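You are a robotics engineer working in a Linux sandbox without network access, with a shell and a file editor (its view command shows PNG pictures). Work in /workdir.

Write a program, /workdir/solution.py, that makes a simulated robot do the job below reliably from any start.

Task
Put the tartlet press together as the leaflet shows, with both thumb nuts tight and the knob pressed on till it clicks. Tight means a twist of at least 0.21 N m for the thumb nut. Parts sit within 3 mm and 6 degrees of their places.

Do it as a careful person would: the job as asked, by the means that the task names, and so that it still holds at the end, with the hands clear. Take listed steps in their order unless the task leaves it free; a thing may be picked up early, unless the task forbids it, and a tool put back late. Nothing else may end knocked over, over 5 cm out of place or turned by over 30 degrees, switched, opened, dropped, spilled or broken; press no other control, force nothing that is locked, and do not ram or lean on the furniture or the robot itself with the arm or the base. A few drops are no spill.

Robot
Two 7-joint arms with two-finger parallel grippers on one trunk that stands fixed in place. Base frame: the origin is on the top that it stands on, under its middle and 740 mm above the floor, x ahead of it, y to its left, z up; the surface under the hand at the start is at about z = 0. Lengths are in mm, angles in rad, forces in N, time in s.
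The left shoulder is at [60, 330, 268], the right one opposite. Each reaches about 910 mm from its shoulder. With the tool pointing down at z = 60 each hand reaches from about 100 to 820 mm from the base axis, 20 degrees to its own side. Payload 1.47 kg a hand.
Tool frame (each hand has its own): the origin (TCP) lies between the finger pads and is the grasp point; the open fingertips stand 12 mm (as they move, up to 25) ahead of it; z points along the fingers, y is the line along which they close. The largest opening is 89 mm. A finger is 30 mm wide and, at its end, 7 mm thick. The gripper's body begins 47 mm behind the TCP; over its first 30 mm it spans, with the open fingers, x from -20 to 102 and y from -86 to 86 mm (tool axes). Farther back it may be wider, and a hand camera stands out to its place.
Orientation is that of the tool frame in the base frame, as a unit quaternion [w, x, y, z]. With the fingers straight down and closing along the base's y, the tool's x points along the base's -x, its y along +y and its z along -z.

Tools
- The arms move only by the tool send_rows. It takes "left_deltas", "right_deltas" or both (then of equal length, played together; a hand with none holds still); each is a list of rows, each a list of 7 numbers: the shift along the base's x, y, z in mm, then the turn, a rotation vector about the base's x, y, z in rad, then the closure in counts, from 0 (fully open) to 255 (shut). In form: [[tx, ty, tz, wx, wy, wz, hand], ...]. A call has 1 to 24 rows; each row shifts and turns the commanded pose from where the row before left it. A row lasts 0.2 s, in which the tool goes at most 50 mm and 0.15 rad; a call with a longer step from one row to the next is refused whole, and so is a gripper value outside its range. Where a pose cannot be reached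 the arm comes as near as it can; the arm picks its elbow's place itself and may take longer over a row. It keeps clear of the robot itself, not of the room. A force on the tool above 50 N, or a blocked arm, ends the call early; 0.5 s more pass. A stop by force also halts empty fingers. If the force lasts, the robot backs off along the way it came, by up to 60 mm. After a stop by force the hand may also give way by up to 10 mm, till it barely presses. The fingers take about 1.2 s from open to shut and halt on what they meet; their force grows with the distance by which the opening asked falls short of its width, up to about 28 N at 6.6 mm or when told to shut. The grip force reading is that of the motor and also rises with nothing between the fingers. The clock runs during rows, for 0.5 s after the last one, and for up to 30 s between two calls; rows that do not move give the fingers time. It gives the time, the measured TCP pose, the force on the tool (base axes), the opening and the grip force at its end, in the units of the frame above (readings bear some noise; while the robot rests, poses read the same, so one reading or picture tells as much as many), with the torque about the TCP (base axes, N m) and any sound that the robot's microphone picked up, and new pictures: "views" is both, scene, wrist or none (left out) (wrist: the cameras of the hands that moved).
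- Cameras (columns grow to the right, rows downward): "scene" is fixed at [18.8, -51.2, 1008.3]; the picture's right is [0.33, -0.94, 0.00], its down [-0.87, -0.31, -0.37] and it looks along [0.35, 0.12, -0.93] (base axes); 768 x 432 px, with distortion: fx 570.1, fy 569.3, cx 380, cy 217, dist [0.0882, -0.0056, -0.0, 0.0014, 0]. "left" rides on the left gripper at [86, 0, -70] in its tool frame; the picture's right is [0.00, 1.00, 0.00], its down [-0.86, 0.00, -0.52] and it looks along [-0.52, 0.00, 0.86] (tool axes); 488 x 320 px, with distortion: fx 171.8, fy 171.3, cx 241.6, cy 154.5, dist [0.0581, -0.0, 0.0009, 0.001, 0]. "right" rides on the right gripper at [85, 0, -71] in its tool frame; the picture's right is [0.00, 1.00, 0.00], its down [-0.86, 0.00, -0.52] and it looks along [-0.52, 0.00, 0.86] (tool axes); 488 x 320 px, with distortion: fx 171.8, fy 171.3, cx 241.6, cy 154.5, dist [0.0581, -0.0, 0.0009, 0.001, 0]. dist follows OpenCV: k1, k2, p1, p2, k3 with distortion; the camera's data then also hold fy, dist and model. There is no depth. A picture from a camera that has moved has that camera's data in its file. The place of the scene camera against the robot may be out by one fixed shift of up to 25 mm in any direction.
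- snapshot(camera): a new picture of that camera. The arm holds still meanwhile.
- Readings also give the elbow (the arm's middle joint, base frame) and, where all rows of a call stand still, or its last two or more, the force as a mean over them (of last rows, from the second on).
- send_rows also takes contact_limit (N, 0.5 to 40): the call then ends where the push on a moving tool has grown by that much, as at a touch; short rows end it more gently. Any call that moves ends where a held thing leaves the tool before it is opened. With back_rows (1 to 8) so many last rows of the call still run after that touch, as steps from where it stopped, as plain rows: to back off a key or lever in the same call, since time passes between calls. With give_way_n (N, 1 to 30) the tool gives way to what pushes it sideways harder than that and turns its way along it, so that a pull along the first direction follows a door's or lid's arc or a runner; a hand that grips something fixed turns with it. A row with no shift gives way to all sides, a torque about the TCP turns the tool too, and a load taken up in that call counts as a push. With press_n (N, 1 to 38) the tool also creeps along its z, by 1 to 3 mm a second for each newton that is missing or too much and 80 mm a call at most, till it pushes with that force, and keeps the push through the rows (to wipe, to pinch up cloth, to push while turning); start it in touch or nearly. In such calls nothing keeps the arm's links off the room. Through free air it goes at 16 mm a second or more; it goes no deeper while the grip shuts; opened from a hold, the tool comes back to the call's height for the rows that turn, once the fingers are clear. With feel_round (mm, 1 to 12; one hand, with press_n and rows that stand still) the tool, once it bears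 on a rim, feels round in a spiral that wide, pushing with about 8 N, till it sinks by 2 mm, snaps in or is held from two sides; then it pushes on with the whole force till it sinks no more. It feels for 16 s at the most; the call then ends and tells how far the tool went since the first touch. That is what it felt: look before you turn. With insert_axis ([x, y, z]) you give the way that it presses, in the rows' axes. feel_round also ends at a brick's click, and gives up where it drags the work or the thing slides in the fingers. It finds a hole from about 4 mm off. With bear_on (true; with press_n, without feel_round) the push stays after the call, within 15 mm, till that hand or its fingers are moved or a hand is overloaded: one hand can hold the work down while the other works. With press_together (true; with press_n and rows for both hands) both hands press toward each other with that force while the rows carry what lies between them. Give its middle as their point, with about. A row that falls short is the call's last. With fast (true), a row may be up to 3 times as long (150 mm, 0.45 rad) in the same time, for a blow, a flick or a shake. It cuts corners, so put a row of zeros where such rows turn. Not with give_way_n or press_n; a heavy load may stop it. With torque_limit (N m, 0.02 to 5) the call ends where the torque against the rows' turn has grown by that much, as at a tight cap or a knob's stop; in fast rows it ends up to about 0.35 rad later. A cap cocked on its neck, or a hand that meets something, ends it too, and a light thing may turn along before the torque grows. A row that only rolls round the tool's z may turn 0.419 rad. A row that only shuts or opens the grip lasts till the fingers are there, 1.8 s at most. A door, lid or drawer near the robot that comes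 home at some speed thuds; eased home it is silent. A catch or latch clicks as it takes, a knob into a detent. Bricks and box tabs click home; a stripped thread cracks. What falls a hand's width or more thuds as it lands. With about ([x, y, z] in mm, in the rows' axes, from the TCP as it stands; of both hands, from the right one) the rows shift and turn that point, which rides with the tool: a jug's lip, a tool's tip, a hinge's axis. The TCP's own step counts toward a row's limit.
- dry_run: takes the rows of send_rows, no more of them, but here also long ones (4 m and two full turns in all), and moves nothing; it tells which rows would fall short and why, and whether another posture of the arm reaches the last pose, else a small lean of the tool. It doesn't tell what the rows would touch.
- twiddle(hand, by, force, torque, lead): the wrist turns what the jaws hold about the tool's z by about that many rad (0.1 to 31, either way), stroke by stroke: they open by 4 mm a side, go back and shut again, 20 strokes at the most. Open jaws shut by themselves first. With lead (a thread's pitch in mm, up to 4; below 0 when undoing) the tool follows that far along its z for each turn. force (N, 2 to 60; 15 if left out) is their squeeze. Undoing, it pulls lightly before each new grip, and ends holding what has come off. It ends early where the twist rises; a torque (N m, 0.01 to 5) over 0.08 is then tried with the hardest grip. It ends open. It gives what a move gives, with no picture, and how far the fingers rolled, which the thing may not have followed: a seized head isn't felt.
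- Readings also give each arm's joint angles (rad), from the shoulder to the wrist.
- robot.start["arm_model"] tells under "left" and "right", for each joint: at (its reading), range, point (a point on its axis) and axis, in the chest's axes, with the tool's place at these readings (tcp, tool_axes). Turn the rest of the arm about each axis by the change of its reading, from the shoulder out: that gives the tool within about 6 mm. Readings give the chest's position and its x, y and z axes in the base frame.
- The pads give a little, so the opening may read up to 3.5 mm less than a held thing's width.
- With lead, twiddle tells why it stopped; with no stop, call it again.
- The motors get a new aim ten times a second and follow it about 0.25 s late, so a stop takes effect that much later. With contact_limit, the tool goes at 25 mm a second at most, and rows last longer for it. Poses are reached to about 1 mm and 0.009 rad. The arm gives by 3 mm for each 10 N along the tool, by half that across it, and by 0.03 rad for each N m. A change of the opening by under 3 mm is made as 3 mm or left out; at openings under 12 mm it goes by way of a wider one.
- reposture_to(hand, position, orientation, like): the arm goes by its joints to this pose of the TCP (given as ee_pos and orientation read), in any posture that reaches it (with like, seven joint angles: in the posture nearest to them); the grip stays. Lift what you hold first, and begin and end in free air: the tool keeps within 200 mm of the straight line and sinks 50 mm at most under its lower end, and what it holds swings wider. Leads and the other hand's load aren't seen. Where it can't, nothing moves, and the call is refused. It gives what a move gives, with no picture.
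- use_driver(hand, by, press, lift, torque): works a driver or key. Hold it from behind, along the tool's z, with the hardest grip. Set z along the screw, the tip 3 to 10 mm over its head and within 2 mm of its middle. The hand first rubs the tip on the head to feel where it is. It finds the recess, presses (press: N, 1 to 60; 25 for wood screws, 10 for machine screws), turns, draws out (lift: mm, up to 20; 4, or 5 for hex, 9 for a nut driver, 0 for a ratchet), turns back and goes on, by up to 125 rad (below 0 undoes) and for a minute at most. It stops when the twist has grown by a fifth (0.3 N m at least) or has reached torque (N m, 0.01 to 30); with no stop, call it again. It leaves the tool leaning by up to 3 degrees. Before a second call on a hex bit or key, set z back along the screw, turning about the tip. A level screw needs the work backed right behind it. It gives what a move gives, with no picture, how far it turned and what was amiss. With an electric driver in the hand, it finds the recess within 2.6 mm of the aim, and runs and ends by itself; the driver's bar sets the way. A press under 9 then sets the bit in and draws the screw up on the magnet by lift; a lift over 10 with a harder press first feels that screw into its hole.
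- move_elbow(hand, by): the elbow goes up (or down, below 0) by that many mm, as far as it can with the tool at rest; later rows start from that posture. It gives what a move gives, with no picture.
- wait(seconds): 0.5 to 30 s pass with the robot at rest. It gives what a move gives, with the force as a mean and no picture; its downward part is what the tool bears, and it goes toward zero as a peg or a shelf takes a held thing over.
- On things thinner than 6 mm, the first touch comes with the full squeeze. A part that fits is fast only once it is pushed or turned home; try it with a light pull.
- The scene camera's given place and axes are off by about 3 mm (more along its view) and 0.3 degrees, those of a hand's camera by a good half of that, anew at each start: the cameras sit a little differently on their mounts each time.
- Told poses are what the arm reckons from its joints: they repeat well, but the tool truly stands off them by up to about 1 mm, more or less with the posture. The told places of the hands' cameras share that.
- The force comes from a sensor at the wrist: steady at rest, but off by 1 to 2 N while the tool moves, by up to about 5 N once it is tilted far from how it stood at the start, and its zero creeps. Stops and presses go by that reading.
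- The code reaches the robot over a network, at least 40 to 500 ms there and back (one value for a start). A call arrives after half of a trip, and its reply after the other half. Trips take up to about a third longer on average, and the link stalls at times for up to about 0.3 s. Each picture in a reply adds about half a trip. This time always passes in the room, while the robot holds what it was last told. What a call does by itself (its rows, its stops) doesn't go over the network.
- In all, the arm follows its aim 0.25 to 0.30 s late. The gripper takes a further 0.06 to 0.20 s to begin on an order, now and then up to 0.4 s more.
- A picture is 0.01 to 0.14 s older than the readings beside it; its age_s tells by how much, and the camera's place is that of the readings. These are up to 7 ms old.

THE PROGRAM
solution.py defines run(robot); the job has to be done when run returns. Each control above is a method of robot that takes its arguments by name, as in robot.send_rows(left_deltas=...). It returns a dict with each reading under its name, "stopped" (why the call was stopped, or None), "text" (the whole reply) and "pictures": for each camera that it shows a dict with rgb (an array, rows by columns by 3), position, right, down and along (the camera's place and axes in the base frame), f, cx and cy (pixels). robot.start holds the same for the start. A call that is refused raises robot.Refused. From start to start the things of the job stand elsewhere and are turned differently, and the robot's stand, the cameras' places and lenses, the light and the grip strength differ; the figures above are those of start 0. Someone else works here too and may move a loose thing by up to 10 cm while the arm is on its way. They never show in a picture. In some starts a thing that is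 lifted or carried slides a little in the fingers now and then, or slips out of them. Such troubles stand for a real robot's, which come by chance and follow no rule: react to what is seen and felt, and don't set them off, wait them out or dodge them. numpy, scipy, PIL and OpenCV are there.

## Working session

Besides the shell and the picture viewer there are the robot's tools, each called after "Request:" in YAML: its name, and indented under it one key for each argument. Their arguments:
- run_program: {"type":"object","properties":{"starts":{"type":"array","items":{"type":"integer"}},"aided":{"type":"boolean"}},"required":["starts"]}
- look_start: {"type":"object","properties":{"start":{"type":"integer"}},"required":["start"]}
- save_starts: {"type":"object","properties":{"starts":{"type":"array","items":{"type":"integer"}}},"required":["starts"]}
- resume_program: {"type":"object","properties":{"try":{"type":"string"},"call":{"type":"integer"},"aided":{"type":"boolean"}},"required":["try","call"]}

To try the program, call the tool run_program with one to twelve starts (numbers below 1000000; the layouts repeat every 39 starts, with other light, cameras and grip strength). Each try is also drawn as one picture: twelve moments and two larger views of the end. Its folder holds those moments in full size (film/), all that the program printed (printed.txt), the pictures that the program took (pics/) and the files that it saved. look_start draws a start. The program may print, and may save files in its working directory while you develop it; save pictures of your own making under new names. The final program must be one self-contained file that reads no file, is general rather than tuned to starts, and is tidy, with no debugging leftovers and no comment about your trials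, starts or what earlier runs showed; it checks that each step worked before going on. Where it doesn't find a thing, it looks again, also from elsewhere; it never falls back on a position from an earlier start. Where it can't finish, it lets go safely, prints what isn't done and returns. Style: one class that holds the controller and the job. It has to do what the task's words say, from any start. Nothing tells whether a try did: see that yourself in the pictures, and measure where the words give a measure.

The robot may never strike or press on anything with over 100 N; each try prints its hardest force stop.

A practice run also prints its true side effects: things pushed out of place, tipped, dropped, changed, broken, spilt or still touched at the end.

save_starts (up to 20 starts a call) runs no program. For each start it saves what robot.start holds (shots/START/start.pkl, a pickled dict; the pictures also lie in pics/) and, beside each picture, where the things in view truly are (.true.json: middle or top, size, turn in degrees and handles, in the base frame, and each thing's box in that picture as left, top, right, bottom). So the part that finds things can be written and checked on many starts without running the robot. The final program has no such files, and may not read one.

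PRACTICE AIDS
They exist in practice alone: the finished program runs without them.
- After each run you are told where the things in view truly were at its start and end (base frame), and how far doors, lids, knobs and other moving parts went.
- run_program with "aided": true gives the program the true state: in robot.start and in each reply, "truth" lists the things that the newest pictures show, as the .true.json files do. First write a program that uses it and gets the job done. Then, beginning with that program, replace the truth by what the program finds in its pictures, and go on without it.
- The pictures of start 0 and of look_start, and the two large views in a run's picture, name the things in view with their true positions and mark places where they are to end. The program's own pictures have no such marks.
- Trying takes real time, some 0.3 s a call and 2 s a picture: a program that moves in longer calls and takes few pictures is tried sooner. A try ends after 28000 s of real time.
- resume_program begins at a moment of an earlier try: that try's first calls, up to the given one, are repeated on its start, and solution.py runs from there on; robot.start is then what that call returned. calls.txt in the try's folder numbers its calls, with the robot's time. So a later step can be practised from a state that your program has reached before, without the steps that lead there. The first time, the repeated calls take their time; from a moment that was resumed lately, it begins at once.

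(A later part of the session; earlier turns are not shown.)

```bash
cd /workdir; cat dev/stub.py dev/mock.py dev/truth.py dev/build.sh dev/show.sh dev/camlib.py; ls start0 start0/pics; cat start0/pics/000_scene.json
```

```text
import pickle,time
class Aided(PressBuilder):
    def __init__(s,robot):
        super().__init__(robot);s.log=[];s.t0=time.time();s.tag='start'
        for cam,pic in robot.start['pictures'].items(): s.log.append(dict(tag='start',cam=cam,pic=pic,truth=robot.start['truth'],st={k:v for k,v in robot.start.items() if k not in('pictures','truth')}))
    def note(s,*a): print(f"[{s.readings['clock']:.0f}|{time.time()-s.t0:.0f}]",*a,flush=True)
    def command(s,control,**k):
        try: return super().command(control,**k)
        except s.robot.Refused as e: s.note('REFUSED',e,k.get('hand'),s.reading('joint angles',k.get('hand')).round(2).tolist(),np.round(k.get('like',0),2).tolist());raise
        finally:
            r=s.readings;extra={a:b for a,b in r.items() if not(a.startswith(('left','right','chest')) or a in('truth','text','pictures','clock','stopped','arm_model'))}
            opt={a:b for a,b in k.items() if a in('contact_limit','press_n','feel_round','torque_limit')}
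            if opt or extra or r['stopped']: s.note('   ',opt,s.reading('ee_pos'),'F',s.reading('contact_force'),'T',s.reading('torque'),'w',s.reading('gripper_width'),(r['stopped'] or '')[:110],extra or '')
    def reposture(s,hand,q):
        ok=super().reposture(hand,q);d=np.abs(s.reading('joint angles',hand)-q).max()
        if d>.15: s.note('posture off',hand,round(d,2),q.round(2),s.reading('joint angles',hand))
        return ok
    def go_to_start_of(s,plans):
        p=super().go_to_start_of(plans);s.note('plan',p.hand,p.p.round(),'yaw',round(np.arctan2(p.R[1,0],p.R[0,0]),2),'lean',round(np.arcsin(p.R[2,0]),2),'q',p.q.round(2),'rise',round(p.rise),'cost',round(p.cost,1),getattr(p,'stroke',''));return p
    def snap(s,tag):
        r=s.robot.snapshot(camera=s.hand)
        s.log.append(dict(tag=tag,cam=s.hand,pic=r['pictures'][s.hand],truth=r['truth'],st={k:v for k,v in s.readings.items() if k not in('pictures','truth','text')},held=s.held and vars(s.held),fitted=dict(s.fitted),things={k:vars(v) for k,v in s.things.items()}))
        th=[t for t in map(true_thing,r['truth']) if t]
        for t in th:
            if t.kind=='base':
                if t.R[:,0]@s.things['base'].R[:,0]<0: t.R=t.R@HALF_TURN
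        return th
    def save(s): pickle.dump(s.log,open('log.pkl','wb'))
    def survey(s):
        T=pickle.load(open('/workdir/tmp/allt.pkl','rb'));now=[t for t in s.robot.start['truth']]
        key=lambda L:sum(min([norm(np.subtract(a['centre'],b['centre'])) for b in L if b['name']==a['name']]+[50]) for a in now)
        L=min(T.values(),key=key);s.add([t for t in map(true_thing,L) if t])
        for h in SIDE:
            s.hand=h;p,R=s.pose()
            if p[2]<340: s.move(np.r_[p[:2],340])
        ceiling=[solid((0,0,0),(2000,2000,170))]
        for h,spots in(('right',[((250,-150),0.),((200,-200),-1.6)]),('left',[((250,150),0.),((220,250),-1.57),((300,100),3.14),((200,200),1.57)])):
            s.hand=h
            for xy,yaw in spots:
                plans=approaches(h,np.tile([*xy,300.],(3,1)),pointing_down(yaw+np.array([0,.5,-.5])),88,s.obstacles(h,other_parked=True),10,10)
                if plans:
                    s.go_to_start_of(plans);s.add(s.snap('survey'))
        s.note('things',sorted(s.things))
    def add(s,th):
        for t in th:
            if t.kind=='leaflet':
                s.leaflet=lf=t;a=np.round(np.arctan2(lf.R[1,1],lf.R[0,1])/(np.pi/4))*np.pi/4;n=rot_z(a)[:,0]
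                d=max((lf.p+lf.R@(x,193,0))@n for x in(-210,210));s.wall=solid(n*(d+300)+UP*700,(300,2000,900),rot_z(a),pad=10)
            elif t.kind in('nut','sleeve'):
                if not any(u.kind==t.kind and norm(u.p-t.p)<15 for u in s.things.values()):
                    free=[n for n in(t.kind+' 1',t.kind+' 2') if n not in s.things and n not in s.fitted]
                    if free: s.things[free[0]]=t
            else: s.things[t.kind]=t
    def see_again(s,name):
        old=s.things[name];th=[t for t in s.snap('pick '+name) if t.kind==old.kind and t.p[2]<15 and not any(n!=name and u.kind==t.kind and norm(u.p-t.p)<10 for n,u in s.things.items())]
        if not th: s.note('not seen',name);del s.things[name];return False
        t=min(th,key=lambda t:norm(t.p-old.p))
        if t.R[:,0]@old.R[:,0]<0: t.R=t.R@HALF_TURN
        if norm(t.p-old.p)>3: s.note('MOVED',name,old.p,t.p,'tcp',s.pose()[0])
        if t.tilt>10: s.note('TILTED',name,t.tilt);raise SystemError('tilted')
        s.things[name]=t;return True
    def update_held(s,th):
        p,R=s.pose();th=[t for t in th if t.kind==s.held.kind and norm(t.centre-p)<70]
        if th:
            t=min(th,key=lambda t:norm(t.centre-p));H=max(z for _,o in SHAPES[t.kind].get('turned',[(0,[(0,16)])]) for _,z in o)
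            m=R.T@(t.centre-p)-s.held.R[:,2]*H/2
            if norm(m-s.held.p)>1.8 or t.tilt>1: s.note('SLID',t.kind,s.held.p.round(1),m.round(1),'tilt',t.tilt,'yaw',np.degrees(np.arctan2(t.R[1,0],t.R[0,0])-np.arctan2(R[1,0],R[0,0])).round())
            if norm(m-s.held.p)>1.8: s.held.p=m*(1,0,1)
    def see_held(s): s.update_held(s.snap('held '+s.held.kind))
    def see_press(s):
        th=s.snap('press '+s.held.kind);s.update_held(th)
        for t in th:
            if t.kind=='base':
                if norm(t.p-s.things['base'].p)>2: s.note('BASE MOVED',t.p,s.things['base'].p)
                s.things['base']=t
        return True
    def see_fitted(s,name):
        th=s.snap('fitted '+name);b=s.things['base'];s.note('FITTED',name,[(t.kind,(b.R.T@(t.p-b.p)).round(1).tolist(),t.tilt) for t in th if t.kind in(kind_of(name),'punch') and norm(t.p[:2]-b.p[:2])<100]);s.save();return True
    def on_table(s,spots,r): return spots[:,0]>120
    def search(s,names):
        name=names[0];c=getattr(s,'lost_at',np.array([300,0,0.]))
        for k in range(4):
            for h in(s.hand,OTHER[s.hand]):
                xy=c[:2]+s.random.normal(0,50*k,2)
                plans=approaches(h,np.tile([*xy,260.],(24,1)),pointing_down(YAWS),88,s.obstacles(h,other_parked=True),10,10)
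                if plans: break
            else: continue
            s.go_to_start_of(plans);s.grip(88)
            th=[t for t in s.snap('search '+name) if t.kind==kind_of(name) and not any(u.kind==t.kind and norm(u.p-t.p)<10 for u in s.scenery())]
            if th:
                s.note('FOUND',name,th[0].centre,'tilt',th[0].tilt,'foot',th[0].p[2]);s.things[name]=th[0]
                if th[0].tilt>10 or th[0].p[2]>14: raise SystemError('fallen')
                return
        raise SystemError('not found')
    def screw_down(s,stroke,home):
        super().screw_down(stroke,home)
        if 'nut 1' in s.fitted: return
        def yaw(): return [t.R[:2,0].round(3) for t in s.snap('nut test') if t.kind=='nut' and t.p[2]>100]
        s.note('undo test',yaw())
        for lim in(.1,.2,.3,.45):
            s.rows(10,turn=UP*.005,torque_limit=lim);s.note('undo',lim,yaw())
        s.rows(20,turn=-UP*.02,torque_limit=.3);s.note('redo',yaw())
    def knob(s):
        name='knob';b=s.things['base'];s.grip(0);top=s.on_press('knob',0,139+35+25).p
        s.move(top+UP*22);s.move(top-UP*3,step=2,contact_limit=4)
        for n in(10,16,22,28,34,38): s.rows(4,press_n=n)
        s.back_off(60);s.grip(60);s.see_fitted('knob')
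def run(robot):
    b=Aided(robot)
    try: b.run()
    except (SystemError,RuntimeError) as e: b.note('GAVE UP',e)
    finally: b.save();b.note('end')
import sys,pickle,time,importlib,os
sys.path[:0]=['/workdir','/workdir/tmp']
S=importlib.import_module(os.environ.get('MOD','solution'));globals().update({k:v for k,v in vars(S).items() if not k.startswith('__')})
INV={v:k for k,v in NAMES.items()}
class Mock:
    class Refused(Exception): pass
    def __init__(s,n):
        st=pickle.load(open(f'/workdir/shots/{n}/start.pkl','rb'));s.T=pickle.load(open('/workdir/tmp/allt.pkl','rb'))[n]
        s.th=[t for t in map(true_thing,s.T) if t];s.q={h:np.array(st[h+'_joint angles']) for h in SIDE};s.w={h:88.8 for h in SIDE};s.clock=0;s.held=None;s.turn=0;s.calls=0
        s.start=s.reply();s.start['pictures']={}
    def truth(s):
        H={'die':24,'tin':22,'punch':117,'sleeve':80,'bridge':16,'nut':14,'bush':24,'ring':10.5,'knob':35}
        return [t for t in s.T if t['name']=='leaflet']+[dict(name=INV[t.kind],centre=list(t.p+t.R[:,2]*H.get(t.kind,0)/2),yaw=np.degrees(np.arctan2(t.R[1,0],t.R[0,0])),tilt=round(np.degrees(np.arccos(min(1,t.R[2,2])))),foot_top_z=[t.p[2],0]) for t in s.th if t.kind!='leaflet']
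    def reply(s,stopped=None):
        r=dict(stopped=stopped,clock=s.clock,truth=s.truth());s.calls+=1
        for h in SIDE:
            p,R=link_frames(h,s.q[h])[7];r.update({h+'_ee_pos':p,h+'_orientation':np.roll(Rotation.from_matrix(R).as_quat(),1),h+'_joint angles':s.q[h],h+'_gripper_width':s.w[h],h+'_contact_force':[0,0,0],h+'_torque':[0,0,0]})
        return r
    def carry(s,h):
        if s.held and s.held[0]==h:
            p,R=link_frames(h,s.q[h])[7];_,t,a,B=s.held;t.p=p+R@a;t.R=R@B
    def snapshot(s,camera): return dict(pictures={camera:None},truth=s.truth())
    def reposture_to(s,hand,position,orientation,like):
        s.q[hand]=np.array(like);s.clock+=3;s.carry(hand);return s.reply()
    def send_rows(s,left_deltas=None,right_deltas=None,contact_limit=None,torque_limit=None,**k):
        h='left' if left_deltas else 'right';p,R=link_frames(h,s.q[h])[7];s.clock+=.7
        for row in left_deltas or right_deltas:
            assert norm(row[:3])<=50 and norm(row[3:6])<=(.419 if norm(row[:3])<1e-9 else .15),row
            w=88.8-.35*row[6]
            if s.held and s.held[0]==h:
                if w>s.w[h]+1: s.held=None;s.w[h]=w
            else:
                s.w[h]=w
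                for t in s.th:
                    if t.kind in FITS and w<FITS[t.kind].width and norm((t.p-p)[:2])<22 and t.p[2]<p[2]<t.p[2]+FITS[t.kind].tip+45:
                        s.held=(h,t,R.T@(t.p-p),R.T@t.R);s.w[h]=FITS[t.kind].width
            p=p+row[:3];R=Rotation.from_rotvec(row[3:6]).as_matrix()@R;s.clock+=.2
            if torque_limit:
                s.turn-=row[5];p=p+UP*row[5]*14/48
                if s.turn>48: return s.reply('asked')
            elif contact_limit: s.turn=0
            stop=None
            if k.get('press_n') and not torque_limit: p=p-UP*4
            if (contact_limit or k.get('press_n') and not torque_limit) and s.held:
                t=s.held[1];f=p+R@s.held[2];b=[u for u in s.th if u.kind=='base'][0]
                z=({'nut':132}.get(t.kind,FITS[t.kind].home) if norm((f-b.p)[:2])<70 else 0)
                if f[2]<z: p=p+UP*(z-f[2]);stop='asked' if contact_limit else None
            s.q[h]=follow(h,s.q[h],p,R,2)[-1];s.carry(h)
            if joint_room(s.q[h])<0: print('!!! joint limit',s.q[h].round(2))
            if stop: return s.reply(stop)
        return s.reply()
for n in map(int,sys.argv[1:]):
    m=Mock(n);b=Aided(m);b.save=lambda:0;b.screw_down=lambda *a:PressBuilder.screw_down(b,*a);t0=time.time();print('==== layout',n)
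    if not os.environ.get('V'): b.note=lambda *a:print('  ',*a) if a[0] in('REFUSED','SLID','not seen') or (a[0]=='plan' and(a[6]!=0 or a[12]>6)) else None
    b.survey()
    for name in STEPS:
        if name in b.things:
            try: b.do_step(name)
            except RuntimeError as e: print('FAILED',e);break
        else: b.fitted[name]=b.place_along(name)
    print('   clock',round(m.clock),'calls',m.calls,'cpu',round(time.time()-t0),flush=True)
NAMES={'tartlet press base':'base','press die':'die','fluted tartlet tin':'tin','press punch':'punch','spacer sleeve':'sleeve','press bridge':'bridge','guide bush':'bush','stop ring':'ring','thumb nut':'nut','palm knob':'knob','leaflet':'leaflet','peg rack':'rack'}
def true_thing(t):
    k=NAMES.get(t['name'])
    if k is None: return None
    R=rot_z(np.radians(t['yaw']));p=np.array([*t['centre'][:2],t['foot_top_z'][0]],float)
    if k=='leaflet': p=p-R[:,1]*96.5
    th=thing_at(k,p,R);th.tilt=t['tilt'];th.centre=np.array(t['centre']);return th
cd /workdir; cat dev/head.py dev/kin.py dev/geo.py dev/plan.py dev/job0.py dev/truth.py dev/stub.py > solution.py
sed -e "s/{'stopped in row.*//" -e 's/stopped in row \([0-9]*\) ([a-z]* hand): the force on the tool changed.*/TOUCH@\1/' -e 's/stopped in row \([0-9]*\) ([a-z]* hand): the torque grew.*/TWIST@\1/' -e "s/'//g" -e 's/  */ /g' $1/printed.txt | cut -c1-200
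import numpy as np, cv2
def proj(c,P):
    P=np.asarray(P,float); d=P-c['position']
    x=d@c['right'];y=d@c['down'];z=d@c['along']
    z=np.where(z<1e-3,1e-3,z)
    x=x/z;y=y/z;k1,k2,p1,p2,k3=c['dist'];r2=x*x+y*y
    f=1+r2*(k1+r2*(k2+r2*k3))
    xd=x*f+2*p1*x*y+p2*(r2+2*x*x);yd=y*f+p1*(r2+2*y*y)+2*p2*x*y
    return np.stack([c['f']*xd+c['cx'],c['fy']*yd+c['cy']],-1)
def rect(c,o,u,v,w,h,k=5,grid=10):
    """picture of plane o + a u + b v, a in +-w, b in +-h (b up)"""
    a=np.arange(-w*k,w*k)/k;b=-np.arange(-h*k,h*k)/k
    A,B=np.meshgrid(a,b)
    P=np.asarray(o,float)+A[...,None]*np.asarray(u,float)+B[...,None]*np.asarray(v,float)
    q=proj(c,P).astype(np.float32)
    im=cv2.remap(np.ascontiguousarray(c['rgb'][:,:,::-1]),q[...,0],q[...,1],cv2.INTER_CUBIC)
    if grid:
        ov=im.copy()
        for g in range(-(w//grid)*grid,w+1,grid): cv2.line(ov,(int((g+w)*k),0),(int((g+w)*k),im.shape[0]),(0,255,255) if g==0 else (255,255,255),1)
        for g in range(-(h//grid)*grid,h+1,grid): cv2.line(ov,(0,int((g+h)*k)),(im.shape[1],int((g+h)*k)),(0,255,255) if g==0 else (255,255,255),1)
        im=cv2.addWeighted(im,.7,ov,.3,0)
    return im
start0:
pics

start0/pics:
000_left.json
000_left.png
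000_right.json
000_right.png
000_scene.json
000_scene.png
{"position": [18.8, -51.2, 1008.3], "right": [0.3345, -0.9424, 0.0], "down": [-0.8742, -0.3103, -0.3734], "along": [0.3519, 0.1249, -0.9277], "f": 570.1, "cx": 380.0, "cy": 217.0, "fy": 569.3, "dist": [0.0882, -0.0056, -0.0, 0.0014, 0], "model": "radial", "age_s": 0.075}
```

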